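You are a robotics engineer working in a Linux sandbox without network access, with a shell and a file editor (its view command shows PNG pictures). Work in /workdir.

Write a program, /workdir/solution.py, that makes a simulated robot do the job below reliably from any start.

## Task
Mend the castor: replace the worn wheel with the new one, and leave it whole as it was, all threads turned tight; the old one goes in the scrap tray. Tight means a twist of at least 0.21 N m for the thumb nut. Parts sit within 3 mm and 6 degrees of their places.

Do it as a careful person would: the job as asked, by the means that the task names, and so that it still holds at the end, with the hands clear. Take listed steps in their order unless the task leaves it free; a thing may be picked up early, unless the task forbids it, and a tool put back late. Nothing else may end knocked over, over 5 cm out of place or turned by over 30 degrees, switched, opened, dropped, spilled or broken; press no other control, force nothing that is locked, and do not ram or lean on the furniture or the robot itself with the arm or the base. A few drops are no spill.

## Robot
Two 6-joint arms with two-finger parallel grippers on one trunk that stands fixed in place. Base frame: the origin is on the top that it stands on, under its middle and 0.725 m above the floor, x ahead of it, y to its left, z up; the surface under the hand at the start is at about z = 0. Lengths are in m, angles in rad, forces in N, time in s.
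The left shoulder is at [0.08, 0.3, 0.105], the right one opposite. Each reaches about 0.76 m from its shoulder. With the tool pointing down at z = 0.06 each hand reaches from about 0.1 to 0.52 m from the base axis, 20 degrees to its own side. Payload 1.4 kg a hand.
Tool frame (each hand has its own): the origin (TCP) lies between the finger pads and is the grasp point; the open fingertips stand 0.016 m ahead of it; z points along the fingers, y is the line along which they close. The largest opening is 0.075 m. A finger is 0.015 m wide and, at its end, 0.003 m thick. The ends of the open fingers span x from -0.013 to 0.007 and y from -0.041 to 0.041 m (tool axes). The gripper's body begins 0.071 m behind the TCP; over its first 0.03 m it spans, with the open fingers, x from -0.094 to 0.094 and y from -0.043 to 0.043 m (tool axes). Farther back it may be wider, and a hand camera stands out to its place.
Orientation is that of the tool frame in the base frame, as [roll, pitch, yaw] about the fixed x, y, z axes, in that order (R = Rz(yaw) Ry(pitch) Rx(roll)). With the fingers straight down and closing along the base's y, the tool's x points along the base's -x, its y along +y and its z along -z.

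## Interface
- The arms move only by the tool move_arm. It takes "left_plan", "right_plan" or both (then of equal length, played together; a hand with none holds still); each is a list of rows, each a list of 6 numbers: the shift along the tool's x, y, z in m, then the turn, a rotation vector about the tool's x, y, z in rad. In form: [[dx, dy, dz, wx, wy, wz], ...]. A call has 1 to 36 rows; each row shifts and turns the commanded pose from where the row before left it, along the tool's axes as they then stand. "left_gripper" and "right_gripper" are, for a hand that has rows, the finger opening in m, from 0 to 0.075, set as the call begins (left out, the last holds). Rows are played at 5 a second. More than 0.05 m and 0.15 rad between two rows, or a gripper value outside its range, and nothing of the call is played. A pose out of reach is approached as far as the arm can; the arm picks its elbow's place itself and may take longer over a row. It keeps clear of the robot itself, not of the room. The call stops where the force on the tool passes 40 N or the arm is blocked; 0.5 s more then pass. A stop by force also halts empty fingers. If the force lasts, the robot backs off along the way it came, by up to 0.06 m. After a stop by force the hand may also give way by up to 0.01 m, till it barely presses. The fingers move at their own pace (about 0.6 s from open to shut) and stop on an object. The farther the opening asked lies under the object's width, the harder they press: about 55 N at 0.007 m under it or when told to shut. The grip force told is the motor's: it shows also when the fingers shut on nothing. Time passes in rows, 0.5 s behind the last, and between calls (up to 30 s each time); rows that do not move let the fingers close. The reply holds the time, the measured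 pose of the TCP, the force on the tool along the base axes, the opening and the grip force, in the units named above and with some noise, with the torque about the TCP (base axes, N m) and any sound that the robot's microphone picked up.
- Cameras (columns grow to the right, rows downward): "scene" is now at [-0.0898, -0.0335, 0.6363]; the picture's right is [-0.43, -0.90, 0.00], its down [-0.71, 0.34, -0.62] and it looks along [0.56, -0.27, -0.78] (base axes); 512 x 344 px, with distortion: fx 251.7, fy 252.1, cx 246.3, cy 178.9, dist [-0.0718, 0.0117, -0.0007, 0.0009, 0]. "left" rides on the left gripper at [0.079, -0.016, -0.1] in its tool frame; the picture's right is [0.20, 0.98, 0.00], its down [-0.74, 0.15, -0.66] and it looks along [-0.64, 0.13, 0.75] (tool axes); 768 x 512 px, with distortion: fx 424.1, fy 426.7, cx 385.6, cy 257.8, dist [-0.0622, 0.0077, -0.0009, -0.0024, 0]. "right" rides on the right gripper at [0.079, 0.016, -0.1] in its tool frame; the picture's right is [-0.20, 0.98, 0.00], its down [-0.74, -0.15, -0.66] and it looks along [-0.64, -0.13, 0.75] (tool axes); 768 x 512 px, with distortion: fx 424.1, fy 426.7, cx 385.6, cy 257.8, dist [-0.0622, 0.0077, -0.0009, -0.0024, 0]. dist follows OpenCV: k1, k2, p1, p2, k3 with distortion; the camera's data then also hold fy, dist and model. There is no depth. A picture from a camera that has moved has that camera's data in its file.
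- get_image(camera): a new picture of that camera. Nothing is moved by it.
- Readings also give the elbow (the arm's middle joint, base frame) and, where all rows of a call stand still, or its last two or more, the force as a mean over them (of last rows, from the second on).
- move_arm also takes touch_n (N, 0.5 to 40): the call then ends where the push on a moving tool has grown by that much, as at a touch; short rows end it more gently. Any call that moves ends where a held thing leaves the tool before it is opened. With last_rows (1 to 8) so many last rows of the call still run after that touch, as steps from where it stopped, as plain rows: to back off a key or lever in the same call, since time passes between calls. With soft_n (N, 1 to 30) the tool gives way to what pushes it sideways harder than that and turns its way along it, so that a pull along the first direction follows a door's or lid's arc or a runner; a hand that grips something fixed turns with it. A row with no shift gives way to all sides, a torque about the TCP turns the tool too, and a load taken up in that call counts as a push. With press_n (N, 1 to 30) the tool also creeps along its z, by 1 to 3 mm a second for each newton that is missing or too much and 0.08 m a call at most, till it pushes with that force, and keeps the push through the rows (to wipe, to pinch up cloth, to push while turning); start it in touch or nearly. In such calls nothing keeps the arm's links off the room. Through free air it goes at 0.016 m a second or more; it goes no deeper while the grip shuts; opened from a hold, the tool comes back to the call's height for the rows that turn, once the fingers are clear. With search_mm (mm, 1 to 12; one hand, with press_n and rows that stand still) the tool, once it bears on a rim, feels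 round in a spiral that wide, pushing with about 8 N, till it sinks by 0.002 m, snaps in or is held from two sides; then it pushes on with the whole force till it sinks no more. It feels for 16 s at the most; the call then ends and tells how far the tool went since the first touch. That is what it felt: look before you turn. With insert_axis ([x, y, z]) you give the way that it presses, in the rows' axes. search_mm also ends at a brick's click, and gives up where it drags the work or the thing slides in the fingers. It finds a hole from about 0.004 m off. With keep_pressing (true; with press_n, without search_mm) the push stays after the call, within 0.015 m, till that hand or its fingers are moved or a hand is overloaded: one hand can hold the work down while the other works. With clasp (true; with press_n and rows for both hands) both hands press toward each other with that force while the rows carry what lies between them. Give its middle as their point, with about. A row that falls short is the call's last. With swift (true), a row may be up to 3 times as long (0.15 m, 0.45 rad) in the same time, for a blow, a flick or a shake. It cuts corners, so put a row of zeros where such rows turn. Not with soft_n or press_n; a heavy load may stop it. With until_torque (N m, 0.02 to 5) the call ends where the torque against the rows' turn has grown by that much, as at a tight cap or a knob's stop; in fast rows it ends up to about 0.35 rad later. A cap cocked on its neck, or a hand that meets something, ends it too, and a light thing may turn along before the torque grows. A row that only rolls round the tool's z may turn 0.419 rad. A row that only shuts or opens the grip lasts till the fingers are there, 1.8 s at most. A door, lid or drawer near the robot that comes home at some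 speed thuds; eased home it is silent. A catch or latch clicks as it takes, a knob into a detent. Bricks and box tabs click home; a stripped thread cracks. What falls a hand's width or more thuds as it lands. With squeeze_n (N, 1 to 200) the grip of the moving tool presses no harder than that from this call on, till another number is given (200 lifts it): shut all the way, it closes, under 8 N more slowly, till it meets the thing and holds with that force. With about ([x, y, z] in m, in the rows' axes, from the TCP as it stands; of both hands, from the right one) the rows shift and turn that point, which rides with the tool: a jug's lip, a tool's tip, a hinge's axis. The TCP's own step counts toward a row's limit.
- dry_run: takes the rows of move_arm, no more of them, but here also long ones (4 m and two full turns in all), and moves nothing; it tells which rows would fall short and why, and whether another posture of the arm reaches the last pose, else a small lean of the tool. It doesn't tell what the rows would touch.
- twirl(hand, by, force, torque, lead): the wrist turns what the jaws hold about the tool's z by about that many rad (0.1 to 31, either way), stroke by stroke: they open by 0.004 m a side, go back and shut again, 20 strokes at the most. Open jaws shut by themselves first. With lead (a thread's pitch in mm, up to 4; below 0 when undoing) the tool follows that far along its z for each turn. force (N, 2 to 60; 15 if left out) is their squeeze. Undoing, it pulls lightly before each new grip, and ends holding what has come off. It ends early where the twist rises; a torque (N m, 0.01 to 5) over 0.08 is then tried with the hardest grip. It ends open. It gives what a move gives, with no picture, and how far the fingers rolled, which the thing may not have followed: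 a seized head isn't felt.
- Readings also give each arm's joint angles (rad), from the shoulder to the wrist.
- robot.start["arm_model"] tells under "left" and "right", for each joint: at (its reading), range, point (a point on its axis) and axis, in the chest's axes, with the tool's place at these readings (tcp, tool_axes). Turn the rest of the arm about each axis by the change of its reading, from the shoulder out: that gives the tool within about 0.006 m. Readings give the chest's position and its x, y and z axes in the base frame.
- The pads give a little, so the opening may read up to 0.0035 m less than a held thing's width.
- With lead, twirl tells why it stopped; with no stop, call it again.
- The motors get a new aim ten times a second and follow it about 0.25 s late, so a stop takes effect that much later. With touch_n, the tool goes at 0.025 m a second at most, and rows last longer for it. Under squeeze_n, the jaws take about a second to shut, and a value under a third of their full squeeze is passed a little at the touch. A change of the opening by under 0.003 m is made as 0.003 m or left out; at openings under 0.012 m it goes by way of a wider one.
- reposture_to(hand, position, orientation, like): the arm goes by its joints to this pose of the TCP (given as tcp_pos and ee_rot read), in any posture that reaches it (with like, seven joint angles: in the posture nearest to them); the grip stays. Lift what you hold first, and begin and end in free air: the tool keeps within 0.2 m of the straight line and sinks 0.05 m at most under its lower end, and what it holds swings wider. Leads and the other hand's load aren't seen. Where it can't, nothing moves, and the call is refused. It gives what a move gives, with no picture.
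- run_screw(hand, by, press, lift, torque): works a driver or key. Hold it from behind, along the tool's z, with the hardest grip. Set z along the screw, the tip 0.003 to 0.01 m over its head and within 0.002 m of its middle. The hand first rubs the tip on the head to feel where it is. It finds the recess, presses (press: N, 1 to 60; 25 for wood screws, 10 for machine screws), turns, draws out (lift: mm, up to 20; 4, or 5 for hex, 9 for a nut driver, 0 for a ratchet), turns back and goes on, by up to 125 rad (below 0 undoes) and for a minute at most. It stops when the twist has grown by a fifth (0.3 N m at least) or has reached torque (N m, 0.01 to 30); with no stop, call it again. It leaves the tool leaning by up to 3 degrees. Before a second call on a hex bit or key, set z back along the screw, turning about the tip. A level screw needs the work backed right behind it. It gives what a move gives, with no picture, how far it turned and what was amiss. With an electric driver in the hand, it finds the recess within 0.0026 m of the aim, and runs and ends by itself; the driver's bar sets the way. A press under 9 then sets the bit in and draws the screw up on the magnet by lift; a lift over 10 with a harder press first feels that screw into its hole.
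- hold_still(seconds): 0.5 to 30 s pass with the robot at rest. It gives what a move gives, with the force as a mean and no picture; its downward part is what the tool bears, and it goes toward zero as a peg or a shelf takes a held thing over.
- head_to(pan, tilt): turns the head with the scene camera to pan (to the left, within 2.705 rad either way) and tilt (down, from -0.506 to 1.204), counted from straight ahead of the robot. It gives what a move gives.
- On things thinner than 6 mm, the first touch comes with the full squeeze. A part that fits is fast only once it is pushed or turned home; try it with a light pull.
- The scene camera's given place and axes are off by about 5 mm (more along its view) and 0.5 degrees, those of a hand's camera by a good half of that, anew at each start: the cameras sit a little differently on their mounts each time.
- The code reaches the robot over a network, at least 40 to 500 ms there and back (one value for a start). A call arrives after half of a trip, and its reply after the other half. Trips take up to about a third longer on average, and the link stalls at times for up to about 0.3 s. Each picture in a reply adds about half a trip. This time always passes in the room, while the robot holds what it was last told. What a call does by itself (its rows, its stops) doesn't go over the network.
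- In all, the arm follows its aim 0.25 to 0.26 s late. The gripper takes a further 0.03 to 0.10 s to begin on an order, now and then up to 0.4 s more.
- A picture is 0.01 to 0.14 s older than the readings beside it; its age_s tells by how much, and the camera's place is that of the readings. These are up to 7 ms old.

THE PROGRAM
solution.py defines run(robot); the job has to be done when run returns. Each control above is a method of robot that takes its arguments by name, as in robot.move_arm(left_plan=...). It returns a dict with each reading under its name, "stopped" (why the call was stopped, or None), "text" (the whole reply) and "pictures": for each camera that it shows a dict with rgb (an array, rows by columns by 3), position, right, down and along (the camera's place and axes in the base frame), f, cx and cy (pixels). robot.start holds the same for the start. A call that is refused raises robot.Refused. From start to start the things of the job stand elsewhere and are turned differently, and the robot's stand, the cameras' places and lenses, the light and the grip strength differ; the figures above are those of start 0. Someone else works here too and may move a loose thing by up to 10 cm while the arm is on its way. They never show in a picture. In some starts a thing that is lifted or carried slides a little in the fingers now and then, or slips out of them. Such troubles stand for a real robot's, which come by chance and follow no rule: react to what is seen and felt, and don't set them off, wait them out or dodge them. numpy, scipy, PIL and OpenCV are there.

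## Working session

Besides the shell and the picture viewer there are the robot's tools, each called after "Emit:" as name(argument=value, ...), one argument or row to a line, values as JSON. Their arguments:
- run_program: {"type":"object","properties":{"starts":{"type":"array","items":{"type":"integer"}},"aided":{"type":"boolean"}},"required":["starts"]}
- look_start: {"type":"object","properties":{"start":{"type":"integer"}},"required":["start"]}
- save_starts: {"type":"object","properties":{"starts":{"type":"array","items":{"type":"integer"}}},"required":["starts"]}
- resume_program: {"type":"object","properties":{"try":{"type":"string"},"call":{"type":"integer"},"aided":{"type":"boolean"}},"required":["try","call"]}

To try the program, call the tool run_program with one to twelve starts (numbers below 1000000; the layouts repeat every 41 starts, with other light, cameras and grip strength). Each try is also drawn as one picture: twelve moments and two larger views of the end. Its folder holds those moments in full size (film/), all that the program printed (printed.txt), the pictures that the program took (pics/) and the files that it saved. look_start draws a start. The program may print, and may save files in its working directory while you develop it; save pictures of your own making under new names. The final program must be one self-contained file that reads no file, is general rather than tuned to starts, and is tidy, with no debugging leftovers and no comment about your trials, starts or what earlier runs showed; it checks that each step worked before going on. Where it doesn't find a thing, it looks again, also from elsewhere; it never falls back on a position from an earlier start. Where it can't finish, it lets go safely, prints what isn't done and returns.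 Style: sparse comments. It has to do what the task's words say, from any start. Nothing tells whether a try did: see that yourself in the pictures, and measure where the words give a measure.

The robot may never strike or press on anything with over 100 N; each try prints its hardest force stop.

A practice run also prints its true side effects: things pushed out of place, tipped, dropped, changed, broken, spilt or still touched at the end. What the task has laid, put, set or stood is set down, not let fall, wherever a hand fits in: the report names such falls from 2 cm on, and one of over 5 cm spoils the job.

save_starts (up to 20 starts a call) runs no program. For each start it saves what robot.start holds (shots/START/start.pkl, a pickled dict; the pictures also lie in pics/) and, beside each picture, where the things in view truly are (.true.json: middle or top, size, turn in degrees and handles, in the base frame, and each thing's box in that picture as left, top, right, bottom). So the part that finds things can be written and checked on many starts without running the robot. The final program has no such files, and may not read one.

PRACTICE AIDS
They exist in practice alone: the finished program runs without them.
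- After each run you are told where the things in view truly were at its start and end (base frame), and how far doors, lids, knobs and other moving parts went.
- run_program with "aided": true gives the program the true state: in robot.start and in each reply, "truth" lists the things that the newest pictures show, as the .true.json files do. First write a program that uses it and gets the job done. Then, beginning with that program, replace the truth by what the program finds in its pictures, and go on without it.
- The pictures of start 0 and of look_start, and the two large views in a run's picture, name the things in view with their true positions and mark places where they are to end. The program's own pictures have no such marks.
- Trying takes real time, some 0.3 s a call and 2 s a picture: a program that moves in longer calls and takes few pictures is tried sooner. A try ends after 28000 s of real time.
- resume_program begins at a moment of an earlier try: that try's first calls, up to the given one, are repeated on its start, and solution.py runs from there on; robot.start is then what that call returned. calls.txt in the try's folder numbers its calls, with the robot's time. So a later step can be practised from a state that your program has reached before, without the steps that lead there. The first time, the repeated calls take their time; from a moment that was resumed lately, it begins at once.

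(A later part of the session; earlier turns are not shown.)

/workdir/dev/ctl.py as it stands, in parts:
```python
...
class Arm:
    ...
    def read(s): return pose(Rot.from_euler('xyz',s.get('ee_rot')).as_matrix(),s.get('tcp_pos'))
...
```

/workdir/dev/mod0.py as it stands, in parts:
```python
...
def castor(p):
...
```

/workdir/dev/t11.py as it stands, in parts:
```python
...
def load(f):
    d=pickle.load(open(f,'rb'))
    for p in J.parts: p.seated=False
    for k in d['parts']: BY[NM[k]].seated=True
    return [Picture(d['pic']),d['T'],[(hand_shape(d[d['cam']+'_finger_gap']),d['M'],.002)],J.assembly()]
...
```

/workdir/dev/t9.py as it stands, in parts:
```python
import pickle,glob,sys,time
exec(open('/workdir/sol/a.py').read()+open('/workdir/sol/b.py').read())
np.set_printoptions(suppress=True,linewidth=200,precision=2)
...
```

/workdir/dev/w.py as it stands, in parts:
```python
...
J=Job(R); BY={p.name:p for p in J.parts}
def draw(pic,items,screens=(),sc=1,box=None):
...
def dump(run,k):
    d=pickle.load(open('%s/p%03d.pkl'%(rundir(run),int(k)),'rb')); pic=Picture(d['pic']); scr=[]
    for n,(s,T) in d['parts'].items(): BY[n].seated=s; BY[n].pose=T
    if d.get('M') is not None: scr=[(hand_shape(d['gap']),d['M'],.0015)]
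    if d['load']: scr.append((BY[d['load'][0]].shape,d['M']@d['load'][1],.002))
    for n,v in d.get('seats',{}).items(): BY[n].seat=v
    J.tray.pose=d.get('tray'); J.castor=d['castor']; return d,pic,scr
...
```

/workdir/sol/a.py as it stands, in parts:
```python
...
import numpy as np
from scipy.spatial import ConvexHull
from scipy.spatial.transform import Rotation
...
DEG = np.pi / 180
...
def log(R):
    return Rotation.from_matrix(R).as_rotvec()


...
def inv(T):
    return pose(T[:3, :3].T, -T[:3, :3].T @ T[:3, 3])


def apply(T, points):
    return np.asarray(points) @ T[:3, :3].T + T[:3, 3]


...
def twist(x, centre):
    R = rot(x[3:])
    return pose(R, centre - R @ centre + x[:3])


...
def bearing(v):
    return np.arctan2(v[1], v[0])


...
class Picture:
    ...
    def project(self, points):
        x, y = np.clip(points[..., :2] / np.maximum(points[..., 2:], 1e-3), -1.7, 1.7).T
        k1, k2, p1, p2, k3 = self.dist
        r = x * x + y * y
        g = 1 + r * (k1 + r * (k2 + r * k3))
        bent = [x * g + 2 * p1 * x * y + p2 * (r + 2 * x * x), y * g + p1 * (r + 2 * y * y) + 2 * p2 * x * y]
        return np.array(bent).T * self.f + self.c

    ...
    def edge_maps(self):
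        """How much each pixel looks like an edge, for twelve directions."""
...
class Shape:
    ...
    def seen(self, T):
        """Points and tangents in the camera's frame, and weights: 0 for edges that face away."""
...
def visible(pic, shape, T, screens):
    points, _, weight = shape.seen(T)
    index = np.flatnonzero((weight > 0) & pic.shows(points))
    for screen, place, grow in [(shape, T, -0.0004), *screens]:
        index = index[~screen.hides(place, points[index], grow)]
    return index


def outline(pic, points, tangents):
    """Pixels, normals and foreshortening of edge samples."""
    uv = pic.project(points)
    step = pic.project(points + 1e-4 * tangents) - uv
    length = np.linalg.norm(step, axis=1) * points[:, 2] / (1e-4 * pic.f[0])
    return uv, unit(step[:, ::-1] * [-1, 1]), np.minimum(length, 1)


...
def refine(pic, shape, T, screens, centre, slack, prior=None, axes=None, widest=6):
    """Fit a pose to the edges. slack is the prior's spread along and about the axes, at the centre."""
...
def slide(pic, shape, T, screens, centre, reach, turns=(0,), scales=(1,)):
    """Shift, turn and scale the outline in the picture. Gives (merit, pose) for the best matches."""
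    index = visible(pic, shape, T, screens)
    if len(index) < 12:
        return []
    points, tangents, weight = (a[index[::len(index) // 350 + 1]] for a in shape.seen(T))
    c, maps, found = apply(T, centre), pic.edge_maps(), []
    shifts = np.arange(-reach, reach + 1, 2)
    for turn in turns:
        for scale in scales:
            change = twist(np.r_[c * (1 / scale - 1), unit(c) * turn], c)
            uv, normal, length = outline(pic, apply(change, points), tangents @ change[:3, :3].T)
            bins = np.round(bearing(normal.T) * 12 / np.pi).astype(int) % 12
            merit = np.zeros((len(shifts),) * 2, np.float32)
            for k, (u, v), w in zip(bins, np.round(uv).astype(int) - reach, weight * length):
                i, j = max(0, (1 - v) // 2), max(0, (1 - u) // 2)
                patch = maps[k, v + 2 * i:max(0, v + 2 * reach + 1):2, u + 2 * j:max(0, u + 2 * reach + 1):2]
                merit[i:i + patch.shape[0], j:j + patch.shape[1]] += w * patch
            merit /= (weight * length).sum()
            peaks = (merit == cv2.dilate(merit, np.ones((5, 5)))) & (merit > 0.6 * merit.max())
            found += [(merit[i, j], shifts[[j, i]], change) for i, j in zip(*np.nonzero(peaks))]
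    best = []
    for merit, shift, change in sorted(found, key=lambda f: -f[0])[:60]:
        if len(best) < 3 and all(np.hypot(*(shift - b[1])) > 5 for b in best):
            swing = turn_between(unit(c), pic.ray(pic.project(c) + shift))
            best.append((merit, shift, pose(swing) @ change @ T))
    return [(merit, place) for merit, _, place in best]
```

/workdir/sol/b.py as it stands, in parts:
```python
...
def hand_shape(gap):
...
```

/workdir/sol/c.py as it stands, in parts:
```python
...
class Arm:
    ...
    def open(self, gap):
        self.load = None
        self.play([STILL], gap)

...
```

```bash
cd /workdir; ls runs/025_start6 | head -30; grep -v "None \['stops so far" runs/025_start6/printed.txt | cut -c1-260 | head -230
```

```text
calls.txt
film
film.png
p000.pkl
p001.pkl
p002.pkl
p003.pkl
p004.pkl
p005.pkl
p006.pkl
p007.pkl
p008.pkl
p009.pkl
p010.pkl
p011.pkl
p012.pkl
p013.pkl
p014.pkl
p015.pkl
p016.pkl
p017.pkl
p018.pkl
p019.pkl
p020.pkl
p021.pkl
p022.pkl
p023.pkl
p024.pkl
p025.pkl
p026.pkl
  search   new wheel NOT FOUND
  search   scrap tray 0.95/141 at [   8.5 -333.4    8.1] tilt [-1.8 -2.6] hd 90.9
L0 l t29 sc 0.66/609 inn [ 5.9 -0.9 -1.6] 1.6 tcp [-34.6  12.3 216. ]
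L1 l t33 sc 0.67/604 inn [ 0.6  1.1 -0.2] 0.2 tcp [-28.6   2.5 198.9]
L2 l t38 sc 0.66/641 inn [-0.4 -1.6  0.4] 0.3 tcp [-30.2  -0.4 199.4]
L3 l t41 sc 0.67/578 inn [0.6 0.8 0.2] 0.2 tcp [  9.9  22.6 179.8]
  search   new wheel NOT FOUND
L4 l t49 sc 0.65/417 inn [-1.1 -1.6 -0.4] 0.1 tcp [-146.8   25.9  179.7]
  search   new wheel NOT FOUND
L5 l t58 sc 0.73/404 inn [0.6 0.7 0.8] 0.4 tcp [ 11.  149.6 181. ]
  search   new wheel NOT FOUND
L6 r t71 sc 0.63/466 inn [  8.1 -11.5  -1.5] 3.3 tcp [   9.8 -180.4  179.3]
  search   new wheel NOT FOUND
L7 l t84 sc 0.70/409 inn [-1.2 -0.1 -0.5] 0.4 tcp [-134.5  143.   179.3]
  search   new wheel NOT FOUND
L8 r t98 sc 0.64/367 inn [-0.7 -1.1 -2.1] 0.3 tcp [-147.8 -165.9  179.1]
  search   new wheel NOT FOUND
L9 l t111 sc 0.77/55 inn [-0.5 -0.3 -0.5] 0.6 tcp [ 10.  271.5 182.2]
  search   new wheel 0.66/283 at [-15.3 473.4   4.5] tilt [ 0.6 12.6] hd 86.4
L10 l t116 sc 0.74/35 inn [0. 0. 0.] 0.0 tcp [-44.9 442.2 180.3]
  loc   new wheel 0.72/380 at [-13.1 470.7   5.7] tilt [ 0.9 12.6] hd 87.9
L11 r t124 sc 0.68/633 inn [ 0.1 -1.6 -0.8] 0.6 tcp [-38.7 -86.4 213.8]
L12 r t127 sc 0.68/635 inn [0.  0.3 0.1] 0.3 tcp [-31.2 -72.5 197.8]
L13 r t131 sc 0.68/577 inn [ 0.3 -0.4 -1.1] 0.4 tcp [-29.8 -72.2 196.4]
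L14 r t135 sc 0.52/85 inn [ 0.8 -3.2 -0.1] 0.5 tcp [ -20.3 -342.4  180.3]
  loc   scrap tray 0.94/88 at [   4.1 -337.6    5.3] tilt [0.  0.9] hd 89.8
STEP 0 remove cap t135 real 140 cpu 64
SAVED s0 135.4
PLAN cap left lean 3.0 at [  0.   0. 119.] yaw 0.0
L15 l t142 sc 0.66/572 inn [ 1.1  0.6 -0.4] 0.4 tcp [  0.5  -0.5 162.8]
L16 l t144 sc 0.66/547 inn [ 0.4  0.2 -0.7] 0.1 tcp [ -0.7   1.7 142.1]
  picked gap 17.0 off [ 0.6  1.1 17.7]
L17 l t148 sc 0.66/513 inn [0.7 0.6 0.3] 0.0 tcp [ -0.2   0.  137. ] | cap 0.64/16 off [ 1.1  0.  17.4] at [ -0.4   0.1 119.6] tilt [0.1 0.2]
   ! None ['heard: pop']
  lift True -> [ -0.5   0.1 137.9] F [-2.6  4.1 -3.6]
PARK [-53.7 120.6   8.6] yaw -30.0
L18 l t154 sc 0.80/54 inn [ 0.6 -1.3  0.1] 0.2 tcp [-51.9 119.8  43.1] | cap 0.82/20 off [ 0.9  0.  17.4] at [-51.8 119.8  25.6] tilt [-0.4  0.3]
  lower False -> [-53.6 121.    8.1] F [-0.2 -1.2 19.3]
  lift True -> [-54.6 121.2  50.3] F [ 0.6 -0.2 -0.8]
L19 l t166 sc 0.75/47 inn [ 0.1 -0.8  0.1] 0.2 tcp [-54.5 120.4  50.4]
  loc   cap 0.88/40 at [-53.6 119.9   9.5] tilt [0.1 0.2] hd -57.1
     truth yellow axle cap [-54. 121.  17.] -123.0 0
STEP 1 remove axle nut t166 real 168 cpu 66
SAVED s1 165.8
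L20 l t170 sc 0.68/563 inn [ 1.3  1.7 -0.2] 0.3 tcp [  0.5   1.4 145.3]
L21 l t172 sc 0.65/507 inn [ 0.3  0.5 -0.5] 0.1 tcp [ -0.8   1.2 127. ]
PLAN axle nut left lean 6.0 at [  0.    0.  111.2] yaw 0.0
L22 l t286 sc 0.65/525 inn [-0.8 -0.6 -0.1] 0.3 tcp [ -1.9  -0.3 151.9]
L23 l t288 sc 0.66/500 inn [-0.5 -0.2 -0.1] 0.1 tcp [ -1.9   0.6 134. ]
  picked gap 28.8 off [ 0.6  0.9 18.1]
L24 l t291 sc 0.67/458 inn [0.2 0.5 0.3] 0.1 tcp [ -1.4   0.7 129.6] | axle nut 0.61/51 off [ 0.7  0.1 17.9] at [ -0.5   0.  111.7] tilt [-0.4  0.1]
  lift True -> [  0.6   0.  138.6] F [-4.1  3.8 -3.7]
PARK [-144.8   21.6    0. ] yaw 30.0
L25 l t299 sc 0.72/29 inn [0. 0. 0.] 0.0 tcp [-145.2   21.4   34. ] | axle nut 0.59/50 off [ 0.9  0.1 17.8] at [-144.4   21.    16.2] tilt [0.5 0. ]
  lower False -> [-145.4   23.1   -1.3] F [ 0.2  0.9 22.5]
  lift True -> [-147.1   20.6   41. ] F [-0.1 -0.4 -2. ]
L26 l t311 sc 0.56/33 inn [0. 0. 0.] 0.0 tcp [-147.1   20.6   41. ]
  loc   axle nut 0.68/76 at [-144.9   22.4    1.4] tilt [-0.3  0.2] hd -32.5
     truth thumb nut [  0. -88. 111.] -90.0 0
     truth thumb nut [-146.   23.    7.] 48.0 0
STEP 2 remove rear nut t311 real 312 cpu 70
SAVED s2 311.3
L27 r t321 sc 0.63/477 inn [ 0.4 -0.5 -0.6] 0.6 tcp [ -1.9 -92.5 146.6]
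L28 r t323 sc 0.65/473 inn [ 1.4 -0.6 -0.1] 0.3 tcp [ -0.5 -90.2 127.5]
PLAN rear nut right lean 6.0 at [ -1.  -88.  111.2] yaw 0.0
L29 r t445 sc 0.63/463 inn [ 0.  -0.8 -0.3] 0.2 tcp [ -3.1 -90.2 153.2]
L30 r t447 sc 0.64/452 inn [-0.6  0.3 -0.2] 0.1 tcp [ -3.1 -88.9 133.6]
  picked gap 27.2 off [ 1.3  0.  18.9]
L31 r t451 sc 0.63/353 inn [-0.2  0.3  0.6] 0.1 tcp [ -1.6 -88.4 130.7] | rear nut 0.53/42 off [ 1.6  0.  19.4] at [ -1.2 -87.9 111.3] tilt [ 0.2 -0.1]
  lift True -> [ -0.3 -87.9 128. ] F [-3.5 -3.2 -3.4]
PARK [-146.5 -138.4    0. ] yaw 0.0
L32 r t458 sc 0.58/82 inn [0.7 0.  1.1] 0.3 tcp [-147.6 -139.1   36.5] | rear nut 0.59/47 off [ 1.4 -0.1 19.5] at [-147.2 -138.5   17. ] tilt [ 0.2 -0.1]
  lower False -> [-146.7 -138.5    0.4] F [ 1.4  2.9 13.3]
  lift True -> [-148.2 -139.6   44. ] F [ 0.1  1.2 -2.8]
L33 r t469 sc 0.60/85 inn [0.3 0.6 0.1] 0.1 tcp [-147.9 -139.    44.1]
  loc   rear nut 0.69/76 at [-146.1 -137.     0.7] tilt [ 0.  -0.1] hd 67.3
     truth thumb nut [-144. -140.    7.] -90.0 0
     truth thumb nut [-146.   23.    7.] 48.0 0
STEP 3 remove side plate t469 real 457 cpu 74
SAVED s3 469.2
PLAN side plate left lean 6.0 at [ -0.5 -44.   94. ] yaw -43.8
L34 l t480 sc 0.65/348 inn [-0.3  0.7 -1.2] 0.3 tcp [  1.5 -41.9 131.5]
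L35 l t482 sc 0.66/352 inn [ 0.5  0.9 -0.3] 0.1 tcp [  1.1 -41.4 116. ]
  picked gap 33.0 off [ 0.7 -0.3 18.4]
L36 l t486 sc 0.76/243 inn [ 0.1  0.1 -0.3] 0.1 tcp [ -0.2 -42.6 112.1] | side plate 0.61/56 off [ 0.9  0.  18.3] at [ -0.2 -43.8  93.8] tilt [-0.2 -0.5]
  lift True -> [  0.  -44.1 137.3] F [-3.3  4.6 -4.3]
PARK [ 37.2 199.6   8.6] yaw -85.9
L37 l t495 sc 0.96/31 inn [0. 0. 0.] 0.0 tcp [ 38.4 201.9  44.4] | side plate 0.49/45 off [-3.3  0.5 22.5] at [ 39.  196.1  22.4] tilt [0.  0.5]
  lower False -> [ 36.5 199.8   3.4] F [-0.3 -0.9  8.7]
  lift True -> [ 35.7 205.5  44.3] F [ 0.4  0.4 -2.5]
L38 l t507 sc 0.96/29 inn [0. 0. 0.] 0.0 tcp [ 35.7 205.5  44.3]
  loc   side plate 0.49/55 at [ 36.5 203.8   6.5] tilt [ 0.  -0.1] hd -89.7
     truth side plate [ 35. 205.  14.] -89.0 0
STEP 4 remove spacer t507 real 478 cpu 76
SAVED s4 507.4
PLAN spacer left lean 6.0 at [ 0.  0. 81.] yaw 0.0
L39 l t513 sc 0.74/531 inn [-1.1  0.  -0.2] 0.4 tcp [ -1.5   0.2 122.7]
L40 l t515 sc 0.71/486 inn [0.3 0.1 0.2] 0.1 tcp [ -1.8   2.3 104.1]
  picked gap 21.0 off [-0.8  0.5 17.3]
L41 l t518 sc 0.70/411 inn [0.4 0.6 0.2] 0.1 tcp [-1.8  2.  98.3] | spacer 0.65/43 off [-0.8  0.  17. ] at [ 0.1  0.2 81.5] tilt [0.2 0.2]
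  lift True -> [  0.5   0.5 137.2] F [-2.7  1.8 -1.2]
PARK [-145.6  -58.4    0. ] yaw -30.0
L42 l t528 sc 0.48/76 inn [0. 0. 0.] 0.0 tcp [-143.7  -56.2   33.7] | spacer 0.70/47 off [-1.3  0.2 18. ] at [-143.9  -59.4   15.9] tilt [-0.5 -0.2]
  lower False -> [-145.7  -57.9    0.5] F [ 0.5 -1.5 15.7]
  lift True -> [-144.2  -54.1   40.1] F [-1.1 -1.  -2. ]
L43 l t540 sc 0.52/80 inn [-0.1  3.8 -3.4] 1.0 tcp [-144.3  -50.3   36.7]
  loc   spacer 0.74/70 at [-144.5  -52.7   -0.8] tilt [-0.1 -0.3] hd -99.8
     truth white spacer [-143.  -56.    6.] -149.0 0
STEP 5 remove worn wheel t540 real 498 cpu 77
SAVED s5 539.7
PLAN worn wheel right lean 21.0 at [ 0.  0. 37.] yaw 0.0
L44 r t553 sc 0.71/386 inn [-0.2 -0.1 -2.7] 0.4 tcp [ -3.3  -6.  105.3]
L45 r t554 sc 0.69/358 inn [ 0.9 -0.6  0.3] 0.1 tcp [-2.7 -5.5 92. ]
  picked gap 34.8 off [13.4 -1.1 47.2]
L46 r t558 sc 0.69/88 inn [ 0.2 -0.2  0.4] 0.1 tcp [-2.9 -3.5 86.3] | worn wheel 0.68/252 off [13.6 -0.7 47.5] at [-0.2 -0.1 37.1] tilt [-0.3  0.4]
  lift True -> [ -0.6  -1.3 136.5] F [-3.  -4.5 -5.9]
L47 r t570 sc 0.53/37 inn [0. 0. 0.] 0.0 tcp [  -3.8 -339.3  108.5] | worn wheel 0.75/279 off [13.6 -0.7 47.5] at [  -0.4 -338.7   59.1] tilt [1.2 0.2]
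  loc   scrap tray NOT FOUND
L48 r t573 sc 0.49/76 inn [0. 0. 0.] 0.0 tcp [ -27.1 -341.3  203.1] | worn wheel 0.78/290 off [13.7 -0.7 47.5] at [ -35.7 -343.2  154.5] tilt [15.1  3. ]
  loc   scrap tray NOT FOUND
  search   scrap tray 0.75/47 at [ 10.9 -98.9   8.7] tilt [0.6 0.8] hd 89.8
L49 r t578 sc 0.87/79 inn [-1.3  1.   0.8] 0.3 tcp [ -18.8 -130.5  203.4] | worn wheel 0.78/291 off [13.7 -0.7 47.5] at [ -22.8 -135.   154.3] tilt [8.1 9. ]
  loc   scrap tray NOT FOUND
L50 r t581 sc 0.56/125 inn [0.3 0.7 1. ] 0.6 tcp [   9.2 -290.5  205.6] | worn wheel 0.81/301 off [13.7 -0.6 47.5] at [   1.3 -293.8  156.9] tilt [14.   5.4]
  loc   scrap tray NOT FOUND
  search   scrap tray 0.64/33 at [ 22.7 -89.7   9.3] tilt [ 0.2 -0.4] hd 89.9
L51 r t586 sc 0.89/83 inn [-0.3 -0.1  0. ] 0.2 tcp [  -9.1 -121.7  205.1] | worn wheel 0.77/286 off [13.7 -0.6 47.5] at [ -12.4 -125.8  156. ] tilt [7.3 8.6]
  loc   scrap tray NOT FOUND
L52 r t590 sc 0.65/10 inn [0. 0. 0.] 0.0 tcp [   4.  -415.8  204.2] | worn wheel 0.82/304 off [13.7 -0.7 47.5] at [  -5.  -415.4  155.5] tilt [15.5 -1.2]
  loc   scrap tray NOT FOUND
  search   scrap tray 0.80/33 at [ -10.4 -541.3    0.2] tilt [-0.2  0.1] hd 90.1
L53 r t595 sc 0.85/14 inn [0. 0. 0.] 0.0 tcp [ -35.3 -523.3  202.8] | worn wheel 0.78/289 off [13.7 -0.6 47.5] at [ -43.2 -519.2  154.2] tilt [13.4 -7.7]
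  loc   scrap tray NOT FOUND
L54 r t599 sc 0.71/158 inn [-1.7  0.3  1.1] 0.2 tcp [-141.1 -283.4  206.5] | worn wheel 0.78/289 off [13.7 -0.6 47.4] at [-142.2 -285.1  157.1] tilt [5.3 5.3]
  loc   scrap tray NOT FOUND
  search   scrap tray 0.89/59 at [   4.1 -360.3    8.2] tilt [0.4 1.2] hd 89.2
L55 r t604 sc 0.44/37 inn [0. 0. 0.] 0.0 tcp [ -26.  -362.6  203.2] | worn wheel 0.80/295 off [13.7 -0.6 47.5] at [ -34.8 -364.   154.5] tilt [15.2  1.9]
  loc   scrap tray NOT FOUND
L56 r t607 sc 0.73/13 inn [0. 0. 0.] 0.0 tcp [-109.6 -429.8  204.3] | worn wheel 0.83/309 off [13.7 -0.6 47.5] at [-112.7 -429.6  155. ] tilt [ 8.5 -1.9]
  loc   scrap tray NOT FOUND
  search   scrap tray 0.91/36 at [  -5.7 -340.8    8.8] tilt [0.4 0.9] hd 89.3
L57 r t611 sc 0.50/77 inn [0. 0. 0.] 0.0 tcp [ -39.5 -346.   203.8] | worn wheel 0.79/292 off [13.8 -0.6 47.5] at [ -47.4 -347.6  155.1] tilt [14.2  2.7]
  loc   scrap tray NOT FOUND
L58 r t614 sc 0.71/157 inn [ 1.6 -0.7  0.9] 0.2 tcp [   8.  -168.1  204.2] | worn wheel 0.77/284 off [13.8 -0.6 47.4] at [   3.5 -172.2  155.2] tilt [9.1 7.9]
  loc   scrap tray 0.95/33 at [   7.6 -336.2    9.1] tilt [0.2 0.8] hd 88.8
L59 r t618 sc 0.80/55 inn [1.  0.1 0.3] 0.2 tcp [   0.3 -337.8  111.5] | worn wheel 0.75/277 off [13.8 -0.6 47.5] at [   4.  -337.1   62.2] tilt [0.9 0.1]
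  loc   scrap tray NOT FOUND
L60 r t620 sc 0.49/68 inn [0. 0. 0.] 0.0 tcp [ -24.3 -340.9  202.3] | worn wheel 0.78/288 off [13.8 -0.6 47.4] at [ -32.7 -342.7  153.7] tilt [14.8  2.9]
  loc   scrap tray NOT FOUND
  search   scrap tray 0.74/47 at [ 12.2 -95.3   8.7] tilt [0.4 0.6] hd 89.8
L61 r t626 sc 0.86/77 inn [-0.2 -0.2  0. ] 0.1 tcp [ -15.4 -126.3  204.9] | worn wheel 0.77/286 off [13.8 -0.6 47.4] at [ -19.2 -131.   155.9] tilt [7.8 9.1]
  loc   scrap tray NOT FOUND
L62 r t629 sc 0.53/123 inn [ 1.8 -0.5  0.4] 0.4 tcp [  11.5 -290.4  203.4] | worn wheel 0.81/301 off [13.8 -0.5 47.4] at [   3.4 -293.8  154.7] tilt [14.1  5.5]
  loc   scrap tray 0.67/33 at [ 22.5 -90.5   9.5] tilt [ 0.3 -0.2] hd 89.8
Trying again: the worn wheel did not get into the scrap tray.
RECOVER worn wheel
SAVED r63 628.9
     truth new wheel [-17. 476.  28.] 88.0 13
     truth worn wheel [  12. -291.  178.] -127.0 15
PARK [   1.8 -300.     8.6] yaw 0.0
L63 r t632 sc 0.34/39 inn [0. 0. 0.] 0.0 tcp [  -6.8 -303.6   74.3] | worn wheel 0.76/283 off [13.3 -0.4 47.6] at [  -3.  -302.    25.1] tilt [ 0.3 -0.5]
   ! stopped in row 1 (right hand): the force on the tool passed its limit at 41 N (the readings are from after the stop); the commanded pose is now the me ['stops so far: 1, the hardest at 41 N']
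  lower False -> [  -4.  -298.    21.9] F [-1.8 -7.5 19.8]
  lift True -> [  -7.6 -301.7   85.3] F [ 1.   0.  -2.1]
L64 r t642 sc 0.53/75 inn [-0.1 -0.6 -1.2] 0.5 tcp [  -7.7 -302.4   84.1]
  loc   worn wheel NOT FOUND
  search   worn wheel 0.81/332 at [  -2.5 -293.8   15. ] tilt [  0.3 -13. ] hd 88.4
     truth new wheel [-17. 475.  28.] 88.0 13
     truth worn wheel [   3. -300.   40.] -131.0 13
PLAN worn wheel right lean 0.0 at [  -2.5 -293.8   15. ] yaw -0.4
L65 r t650 sc 0.65/116 inn [ 3.4 -0.5  1.1] 0.7 tcp [  -0.1 -304.    80.5]
  loc   worn wheel 0.71/319 at [  -0.2 -294.1   17.5] tilt [  0.1 -12.9] hd 91.0
L66 r t653 sc 0.67/99 inn [0.7 0.6 0.6] 0.2 tcp [   0.3 -304.6   68.2]
  loc   worn wheel 0.74/322 at [  -0.3 -294.5   18.8] tilt [ -0.1 -13. ] hd 96.2
L67 r t656 sc 0.69/99 inn [0.5 0.1 0.4] 0.1 tcp [  -1.5 -304.9   64.6]
  loc   worn wheel NOT FOUND
  search   worn wheel NOT FOUND
L68 r t668 sc 0.64/201 inn [0.8 0.5 0.7] 0.4 tcp [ -26.7 -301.3  175.7]
  loc   worn wheel 0.82/462 at [   0.  -294.5   18.8] tilt [ -0.1 -12.9] hd 93.4
PLAN worn wheel right lean 0.0 at [   0.  -294.5   18.8] yaw -0.6
L69 r t672 sc 0.67/120 inn [ 1.6 -0.5  0.8] 0.4 tcp [   0.2 -307.2   85.3]
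  loc   worn wheel 0.55/252 at [  -0.2 -293.8   18.3] tilt [  0.2 -12.9] hd 93.9
L70 r t676 sc 0.68/102 inn [ 1.2 -0.2  0. ] 0.4 tcp [   0.7 -304.1   68.9]
  loc   worn wheel NOT FOUND
  search   worn wheel NOT FOUND
L71 r t687 sc 0.64/203 inn [0.5 0.8 0.6] 0.3 tcp [ -28.4 -300.4  173.8]
  loc   worn wheel 0.82/462 at [   0.5 -294.5   18.4] tilt [ -0.2 -12.9] hd 89.9
PLAN worn wheel right lean 0.0 at [   0.5 -294.5   18.4] yaw -0.5
L72 r t691 sc 0.67/122 inn [ 1.7 -0.9  0.3] 0.3 tcp [   0.2 -305.8   85.7]
  loc   worn wheel NOT FOUND
  search   worn wheel NOT FOUND
L73 r t703 sc 0.64/196 inn [ 0.5 -0.1  0.5] 0.4 tcp [ -26.3 -303.1  174.7]
  loc   worn wheel 0.83/465 at [   0.5 -294.4   17.8] tilt [ -0.1 -12.9] hd 89.3
PLAN worn wheel right lean 0.0 at [   0.5 -294.4   17.8] yaw -0.5
L74 r t708 sc 0.66/120 inn [ 1.8 -1.2  0.2] 0.3 tcp [   0.5 -306.4   84. ]
  loc   worn wheel 0.71/323 at [  -0.1 -294.5   19.3] tilt [ -0.1 -13. ] hd 92.8
L75 r t711 sc 0.66/99 inn [0.3 0.7 0.4] 0.2 tcp [   1.1 -304.3   70.8]
  loc   worn wheel 0.68/294 at [   0.7 -294.4   18.3] tilt [  0.1 -12.9] hd 86.3
L76 r t715 sc 0.68/96 inn [0.4 0.  0.4] 0.1 tcp [  -0.1 -304.4   64.7]
  loc   worn wheel NOT FOUND
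  search   worn wheel NOT FOUND
L77 r t726 sc 0.63/194 inn [0.4 0.5 0.4] 0.3 tcp [ -25.8 -303.   173.8]
  loc   worn wheel 0.82/463 at [   0.4 -294.6   18.1] tilt [ -0.1 -12.9] hd 86.3
PLAN worn wheel right lean 0.0 at [   0.4 -294.6   18.1] yaw -0.4
L78 r t730 sc 0.67/117 inn [ 1.  -1.7 -0.4] 0.3 tcp [  -0.7 -306.2   82.4]
  loc   worn wheel 0.73/328 at [  -0.3 -294.7   19.6] tilt [  0. -13.] hd 91.6
L79 r t734 sc 0.66/100 inn [0.5 0.8 0.7] 0.3 tcp [  -0.8 -304.6   70.8]
  loc   worn wheel 0.74/324 at [   0.  -294.9   19.3] tilt [  0.  -13.1] hd 101.9
L80 r t738 sc 0.68/98 inn [-0.1  0.6  0.4] 0.2 tcp [  -1.7 -304.9   65.3]
  loc   worn wheel 0.67/290 at [  -0.2 -295.    19.4] tilt [  0. -13.] hd 106.2
  picked gap 34.5 off [-1.  -0.3 47.2]
L81 r t740 sc 0.69/101 inn [ 0.3 -0.2  0.3] 0.1 tcp [  -0.6 -306.3   65.5] | worn wheel 0.77/327 off [-2.7 -0.2 48.7] at [   1.6 -294.2   18.3] tilt [ -0.1 -13.5]
  lift False -> [   1.7 -293.2   31. ] F [ 0.  -1.  -2.6]
Trying again: the worn wheel does not come up.
RECOVER worn wheel
SAVED r82 742.3
     truth new wheel [-17. 475.  28.] 88.0 13
     truth worn wheel [   4. -300.   41.] -131.0 14
PARK [   1.8 -300.     8.6] yaw 0.0
L82 r t743 sc 0.68/80 inn [0.2 0.4 0.5] 0.3 tcp [  -1.9 -297.7   74.3] | worn wheel 0.74/315 off [-2.8  0.2 48.5] at [   0.  -295.9   25.8] tilt [ 0.2 -1.6]
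  lower False -> [  -4.1 -296.5   19.1] F [ 6.4 -4.2 34.6]
  lift True -> [  -3.6 -298.6   91.6] F [ 0.   0.5 -1.6]
L83 r t753 sc 0.69/104 inn [0.1 0.3 0.2] 0.1 tcp [  -3.5 -298.3   91.8]
  loc   worn wheel NOT FOUND
  search   worn wheel NOT FOUND
L84 r t764 sc 0.63/198 inn [ 0.4 -0.5  0.2] 0.3 tcp [ -32.  -302.7  172.1]
  loc   worn wheel NOT FOUND
  search   worn wheel NOT FOUND
L85 r t774 sc 0.65/186 inn [0.2 0.  0.6] 0.2 tcp [   8.3 -288.   174.7]
  loc   worn wheel NOT FOUND
```

View /workdir/runs/025_start6/film.png

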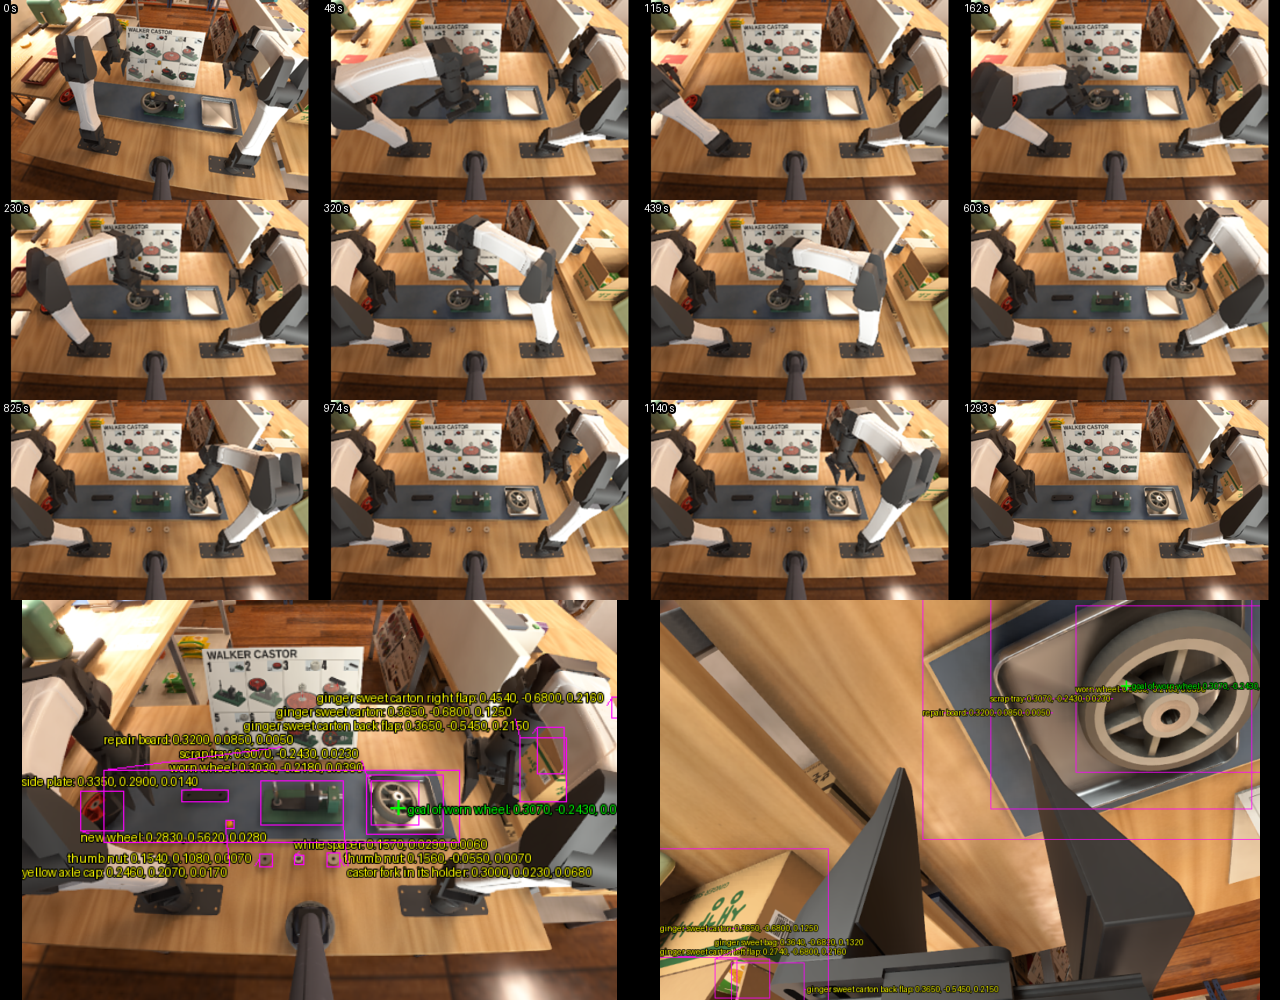

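```bash
cd /workdir; cat dev/w.py; ls dev; cat dev/t13.py
```

```text
# w.py run cols scale [box x0,y0,x1,y1|-] draw(0/1) idx...
import pickle,glob,sys
exec(''.join(open('/workdir/sol/%s.py'%k).read() for k in 'abcde'))
class R: start=pickle.load(open('/workdir/shots/0/start.pkl','rb'))
J=Job(R); BY={p.name:p for p in J.parts}
def draw(pic,items,screens=(),sc=1,box=None):
    im=cv2.resize(pic.rgb[:,:,::-1],None,fx=sc,fy=sc,interpolation=cv2.INTER_CUBIC if sc>=1 else cv2.INTER_AREA)
    for k,(sh,T) in enumerate(items):
        i=visible(pic,sh,T,[o for o in screens if o[0] is not sh]); P=sh.seen(T)[0][i]
        for u in (pic.project(P)+.5)*sc-.5: cv2.circle(im,tuple(np.round(u*8).astype(int)),6,[(0,255,255),(255,0,255),(255,255,0),(0,255,0)][min(k,3)],-1,cv2.LINE_AA,3)
    if pic.size[0]>600: im=im[::-1,::-1]
    else: im=cv2.copyMakeBorder(im,0,int(512*sc)-im.shape[0]+1,0,int(768*sc)-im.shape[1]+1,0)[:round(512*sc),:round(768*sc)]
    if box: im=im[int(box[1]*sc):int(box[3]*sc),int(box[0]*sc):int(box[2]*sc)]
    return im.copy()
def rundir(r):
    r=str(r); return sorted(glob.glob('/workdir/runs/%03d_*'%int(r)))[0]
def dump(run,k):
    d=pickle.load(open('%s/p%03d.pkl'%(rundir(run),int(k)),'rb')); pic=Picture(d['pic']); scr=[]
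    for n,(s,T) in d['parts'].items(): BY[n].seated=s; BY[n].pose=T
    if d.get('M') is not None: scr=[(hand_shape(d['gap']),d['M'],.0015)]
    if d['load']: scr.append((BY[d['load'][0]].shape,d['M']@d['load'][1],.002))
    for n,v in d.get('seats',{}).items(): BY[n].seat=v
    J.tray.pose=d.get('tray'); J.castor=d['castor']; return d,pic,scr
if __name__=='__main__':
    run,cols,sc=sys.argv[1],int(sys.argv[2]),float(sys.argv[3]); box=None if sys.argv[4]=='-' else list(map(int,sys.argv[4].split(','))); ims=[]
    for k in sys.argv[6:]:
        d,pic,scr=dump(*(k.split(':') if ':' in k else (run,k))); items=[]
        if int(sys.argv[5]):
            items=[(J.assembly(),d['T']@d['castor'])]+[s[:2] for s in scr[1:]]+[(p.shape,d['T']@p.pose) for p in J.parts+[J.tray] if not p.seated and p.pose is not None and not(d['load'] and d['load'][0]==p.name)]
        im=draw(pic,items,scr,sc,box); cv2.putText(im,k,(3,16),0,.6,(0,255,255),2); ims.append(im)
    while len(ims)%cols: ims.append(ims[0]*0)
    cv2.imwrite('/workdir/pics/m.png',np.vstack([np.hstack(ims[k:k+cols]) for k in range(0,len(ims),cols)]))
ba.py
base0.py
base1.py
cn.sh
crop.py
ctl.py
e1.py
e10.py
e11.py
e2.py
e3.py
e4.py
e5.py
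e6.py
e7.py
e8.py
e9.py
fpar.pk
he3.pk
hook.py
kin.py
m.py
mk.sh
mod0.py
mod1.py
p1.pk
poses.pk
poses2.pk
poses3.pk
t1.py
t10.py
t11.py
t12.py
t13.py
t2.py
t3.py
t4.py
t5.py
t6.py
t7.py
t8.py
t9.py
v.py
vis.py
w.py
x0.py
z.py
import pickle,glob,sys,json,time
exec(''.join(open('/workdir/sol/%s.py'%k).read() for k in 'abcd'))
np.set_printoptions(suppress=True,linewidth=200)
for s in map(int,sys.argv[1:]):
    class R: start=pickle.load(open('/workdir/shots/%d/start.pkl'%s,'rb'))
    j=Bench(R); T={t['name']:t for t in (lambda d:d if isinstance(d,list) else d['things'])(json.load(open('/workdir/shots/%d/pics/000_scene.true.json'%s)))}
    t0=time.time(); out=[s]
    for a in j.arms:
        pic=Picture(R.start['pictures'][a.name]); ok=j.measure_mount(a,pic); d=inv(a.mount)@inv(pic.pose)@a.reading(); out+=[ok,np.round(d[:3,3]*1e3,1)]
    t1=time.time(); v=j.measure_castor(Picture(R.start['pictures']['scene'])); t2=time.time()
    out+=['castor %.2f'%j.fit.score]
    if v:
        out+=[np.round((j.castor[:3,3]-T['worn wheel']['centre'])[:2]*1e3,1),round(bearing(j.castor[:3,0])/DEG,1)]
        for th,n in():
            ok=j.search(v,th); out+=[n[:3],ok]
            if ok: out+=['%.2f'%(th.fit.score if th.fit else 0),np.round((apply(th.pose,th.middle)-T[n]['centre'])*1e3) if n in T else '??',round(tilt(th.pose)/DEG)]
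    print(*out,'t %.1f %.1f %.1f'%(t1-t0,t2-t1,time.time()-t2),flush=True)
```

```bash
cd /workdir; python3 - <<'E'
s=open('dev/w.py').read()
s=s.replace("r=str(r); return sorted(glob.glob('/workdir/runs/%03d_*'%int(r)))[0]","r=str(r).split('_'); return sorted(glob.glob('/workdir/runs/%03d_start%s'%(int(r[0]),r[1] if len(r)>1 else '*')))[0]")
s=s.replace("start=pickle.load(open('/workdir/shots/0/start.pkl','rb'))","start=pickle.load(open('/workdir/shots/0/start.pkl','rb')); Refused=KeyError")
open('dev/w.py','w').write(s)
E
python3 dev/w.py 25_6 3 0.8 - 1 37 38 47 48 67 72
```

```text
(no output)
```

View /workdir/pics/m.png

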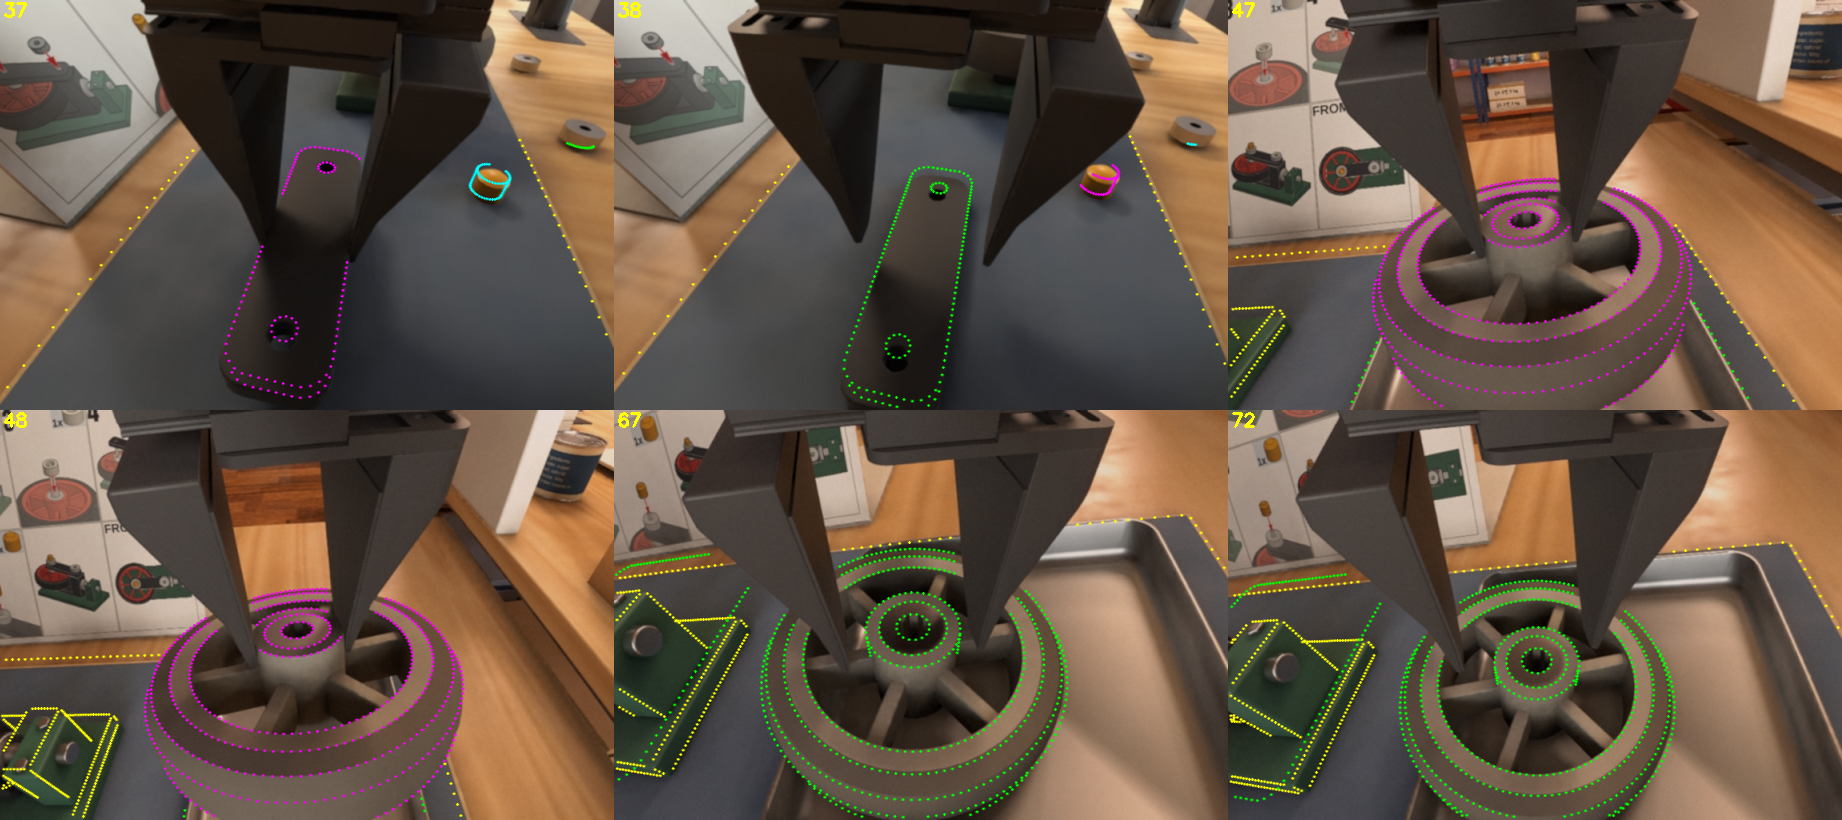

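```bash
cd /workdir; cat > /tmp/q.py <<'E'
import sys; sys.argv=['x']; __name__='q'
exec(open('/workdir/dev/w.py').read())
ims=[]
for k in (37,38):
    d,pic,scr=dump('25_6',k); im=(np.clip(pic.rgb/110.,0,1)**.6*255).astype(np.uint8)[::-1,::-1,::-1]
    g=np.sqrt(sum(cv2.Sobel(pic.image,-1,*o)**2 for o in((1,0),(0,1))).sum(2))/8
    ims.append(np.vstack([cv2.resize(a[160:,220:520],None,fx=1.6,fy=1.6,interpolation=cv2.INTER_CUBIC) for a in(im,np.dstack([np.clip(g*50,0,255).astype(np.uint8)[::-1,::-1]]*3))]))
cv2.imwrite('pics/m.png',np.hstack(ims))
E
python3 /tmp/q.py
```

```text
(no output)
```

View /workdir/pics/m.png

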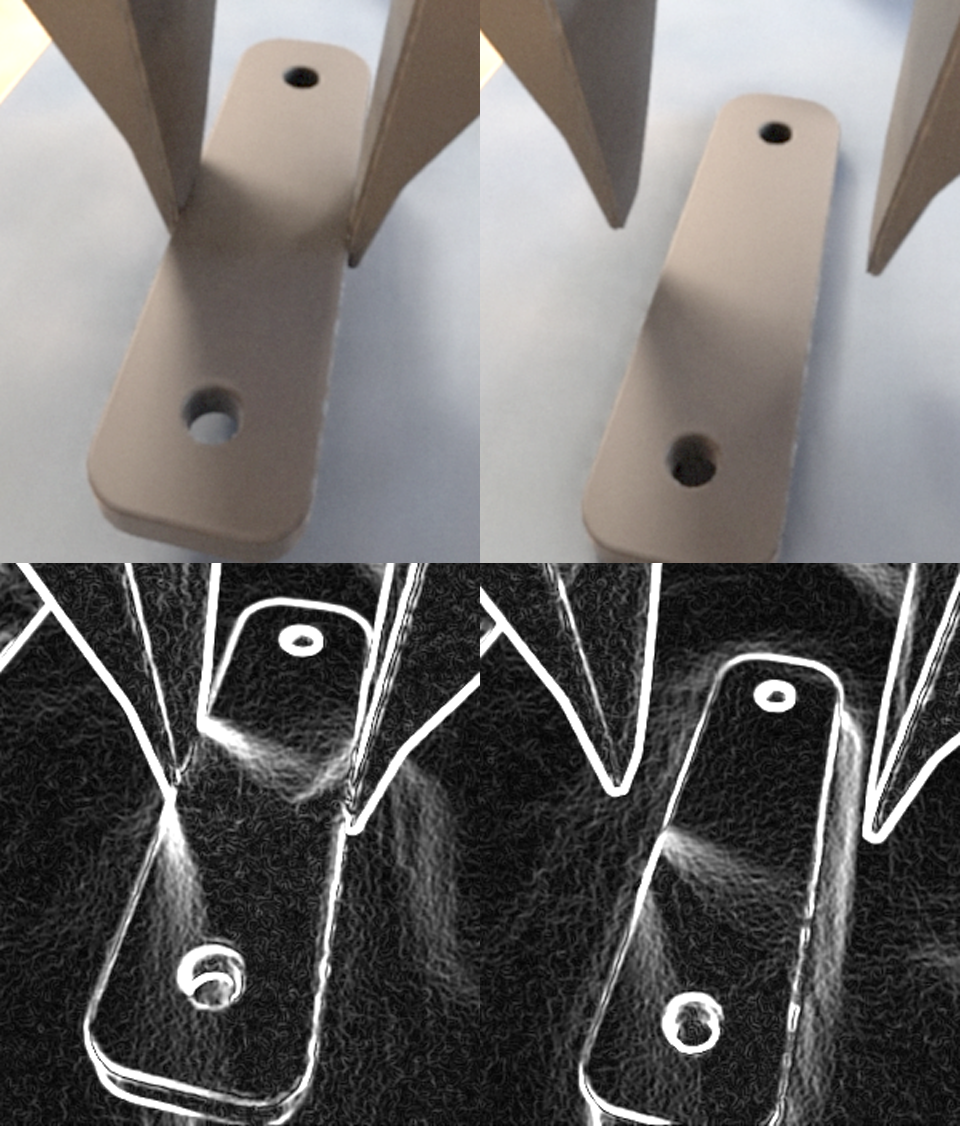

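```bash
cd /workdir; cat >> sol/a.py <<'E'
def scan(pic, shape, T, screens, centre, axes, spans):
    """Try a grid of shifts along and turns about the axes; spans holds (reach, step) for each of the six.

    Near the camera this does what slide cannot. Gives the best few poses."""
    index = visible(pic, shape, T, screens)
    if len(index) < 12:
        return []
    points, tangents, weight = (a[index[::len(index) // 150 + 1]] for a in shape.seen(T))
    _, normal, length = outline(pic, points, tangents)
    bins, c = np.round(bearing(normal.T) * 12 / np.pi).astype(int) % 12, apply(T, centre)
    grid = np.meshgrid(*(np.arange(-reach, reach + 1e-9, step) for reach, step in spans), indexing='ij')
    moves = np.stack(grid, -1).reshape(-1, 2, 3) @ axes.T
    tried = points + moves[:, :1] + np.cross(moves[:, 1:], points - c)
    u, v = np.clip(np.round(pic.project(tried.astype(np.float32))), 0, pic.size - 1).astype(int).T
    merit = ((weight * length) @ pic.edge_maps()[bins[:, None], v, u]).reshape(grid[0].shape)
    peaks = np.flatnonzero(merit == maximum_filter(merit, 5))
    return [twist(moves[k].ravel(), c) @ T for k in peaks[np.argsort(-merit.ravel()[peaks])[:4]]]


E
python3 - <<'E'
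s=open('/workdir/sol/a.py').read()
s=s.replace("from scipy.spatial import ConvexHull","from scipy.ndimage import maximum_filter\nfrom scipy.spatial import ConvexHull")
s=s.replace("    return [(merit, place) for merit, _, place in best]\n\n\n\ndef scan","    return [(merit, place) for merit, _, place in best]\n\n\ndef scan")
open('/workdir/sol/a.py','w').write(s)
E
grep -n -B4 "^def scan" sol/a.py
cat > dev/t14.py <<'E'
import sys,time; A=sys.argv[1:]; sys.argv=['x']; __name__='q'
exec(open('/workdir/dev/w.py').read())
np.set_printoptions(suppress=True,linewidth=200)
mm=lambda v:np.round(np.asarray(v)*1e3,1)+0.
d,pic,scr=dump('25_6',37); prev=dump('25_6',36)[0]['load'][1]; part=J.plate; M=d['M']; screens=[(hand_shape(d['gap']),M,.0006)]
slack=np.array([.001,.0004,.001,.01,.03,.01]); T=M@prev
def show(tag,f): o=inv(M)@f.pose; print(tag,'%.2f/%.1f'%(f.score,f.hits),mm(o[:3,3]),np.round(log(o[:3,:3]@prev[:3,:3].T)/DEG,1))
show('prev',refine(pic,part.shape,T,screens,part.middle,slack,axes=M[:3,:3],widest=2.5))
t=time.time(); S=scan(pic,part.shape,T,screens,part.middle,M[:3,:3],[(.009,.001),(0,1),(.009,.001),(0,1),(.2,.02),(0,1)]); print(time.time()-t)
for s in S: f=refine(pic,part.shape,s,screens,part.middle,slack*[6,1,6,1,6,1],T,M[:3,:3],2.5); show('scan',f)
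f=refine(pic,part.shape,S[0],screens,part.middle,slack*[6,1,6,1,6,1],T,M[:3,:3],2.5)
ims=[draw(pic,[(part.shape,P)],screens,2,(220,160,520,512)) for P in(T,f.pose)]
d,pic,scr=dump('25_6',38); T=d['T']@part.pose
t=time.time(); S=scan(pic,part.shape,T,scr,part.middle,d['T'][:3,:3],[(.012,.0012),(.012,.0012),(.006,.002),(0,1),(0,1),(.06,.03)]); print(time.time()-t)
for s in S:
    f=refine(pic,part.shape,s,scr,part.middle,[.02,.02,.003,.03,.03,.2],T,d['T'][:3,:3],2.5); print('%.2f/%.1f'%(f.score,f.hits),mm((inv(d['T'])@f.pose)[:3,3]-J.castor[:3,3]))
f=refine(pic,part.shape,S[0],scr,part.middle,[.02,.02,.003,.03,.03,.2],T,d['T'][:3,:3],2.5)
ims+=[draw(pic,[(part.shape,f.pose)],scr,2,(220,160,520,512))]
cv2.imwrite('pics/m.png',(np.clip(np.hstack(ims)/255.,0,1)**.6*255).astype(np.uint8))
E
python3 dev/t14.py
```

```text
327-            best.append((merit, shift, pose(swing) @ change @ T))
328-    return [(merit, place) for merit, _, place in best]
329-
330-
331:def scan(pic, shape, T, screens, centre, axes, spans):
prev 0.42/39.0 [ 0.9 -0.2 18.1] [0.2 0.  0.2]
0.48206233978271484
scan 0.43/39.7 [ 1.  -0.2 18. ] [0.2 0.1 0.2]
scan 0.22/20.7 [-2.1  0.4 12.2] [  0.1 -11.6   0.3]
scan 0.24/23.3 [-1.3  0.5 17.2] [ 0.1 -6.9  0.2]
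scan 0.31/27.5 [ 2.5  0.5 25.1] [0.1 7.3 0.3]
0.5153303146362305
0.50/55.6 [ 36.6 203.7   6.3]
0.31/24.8 [ 36.3 212.3   7. ]
0.07/6.7 [ 27.6 188.6   9.7]
0.08/7.6 [ 27.5 211.1   7.1]
```

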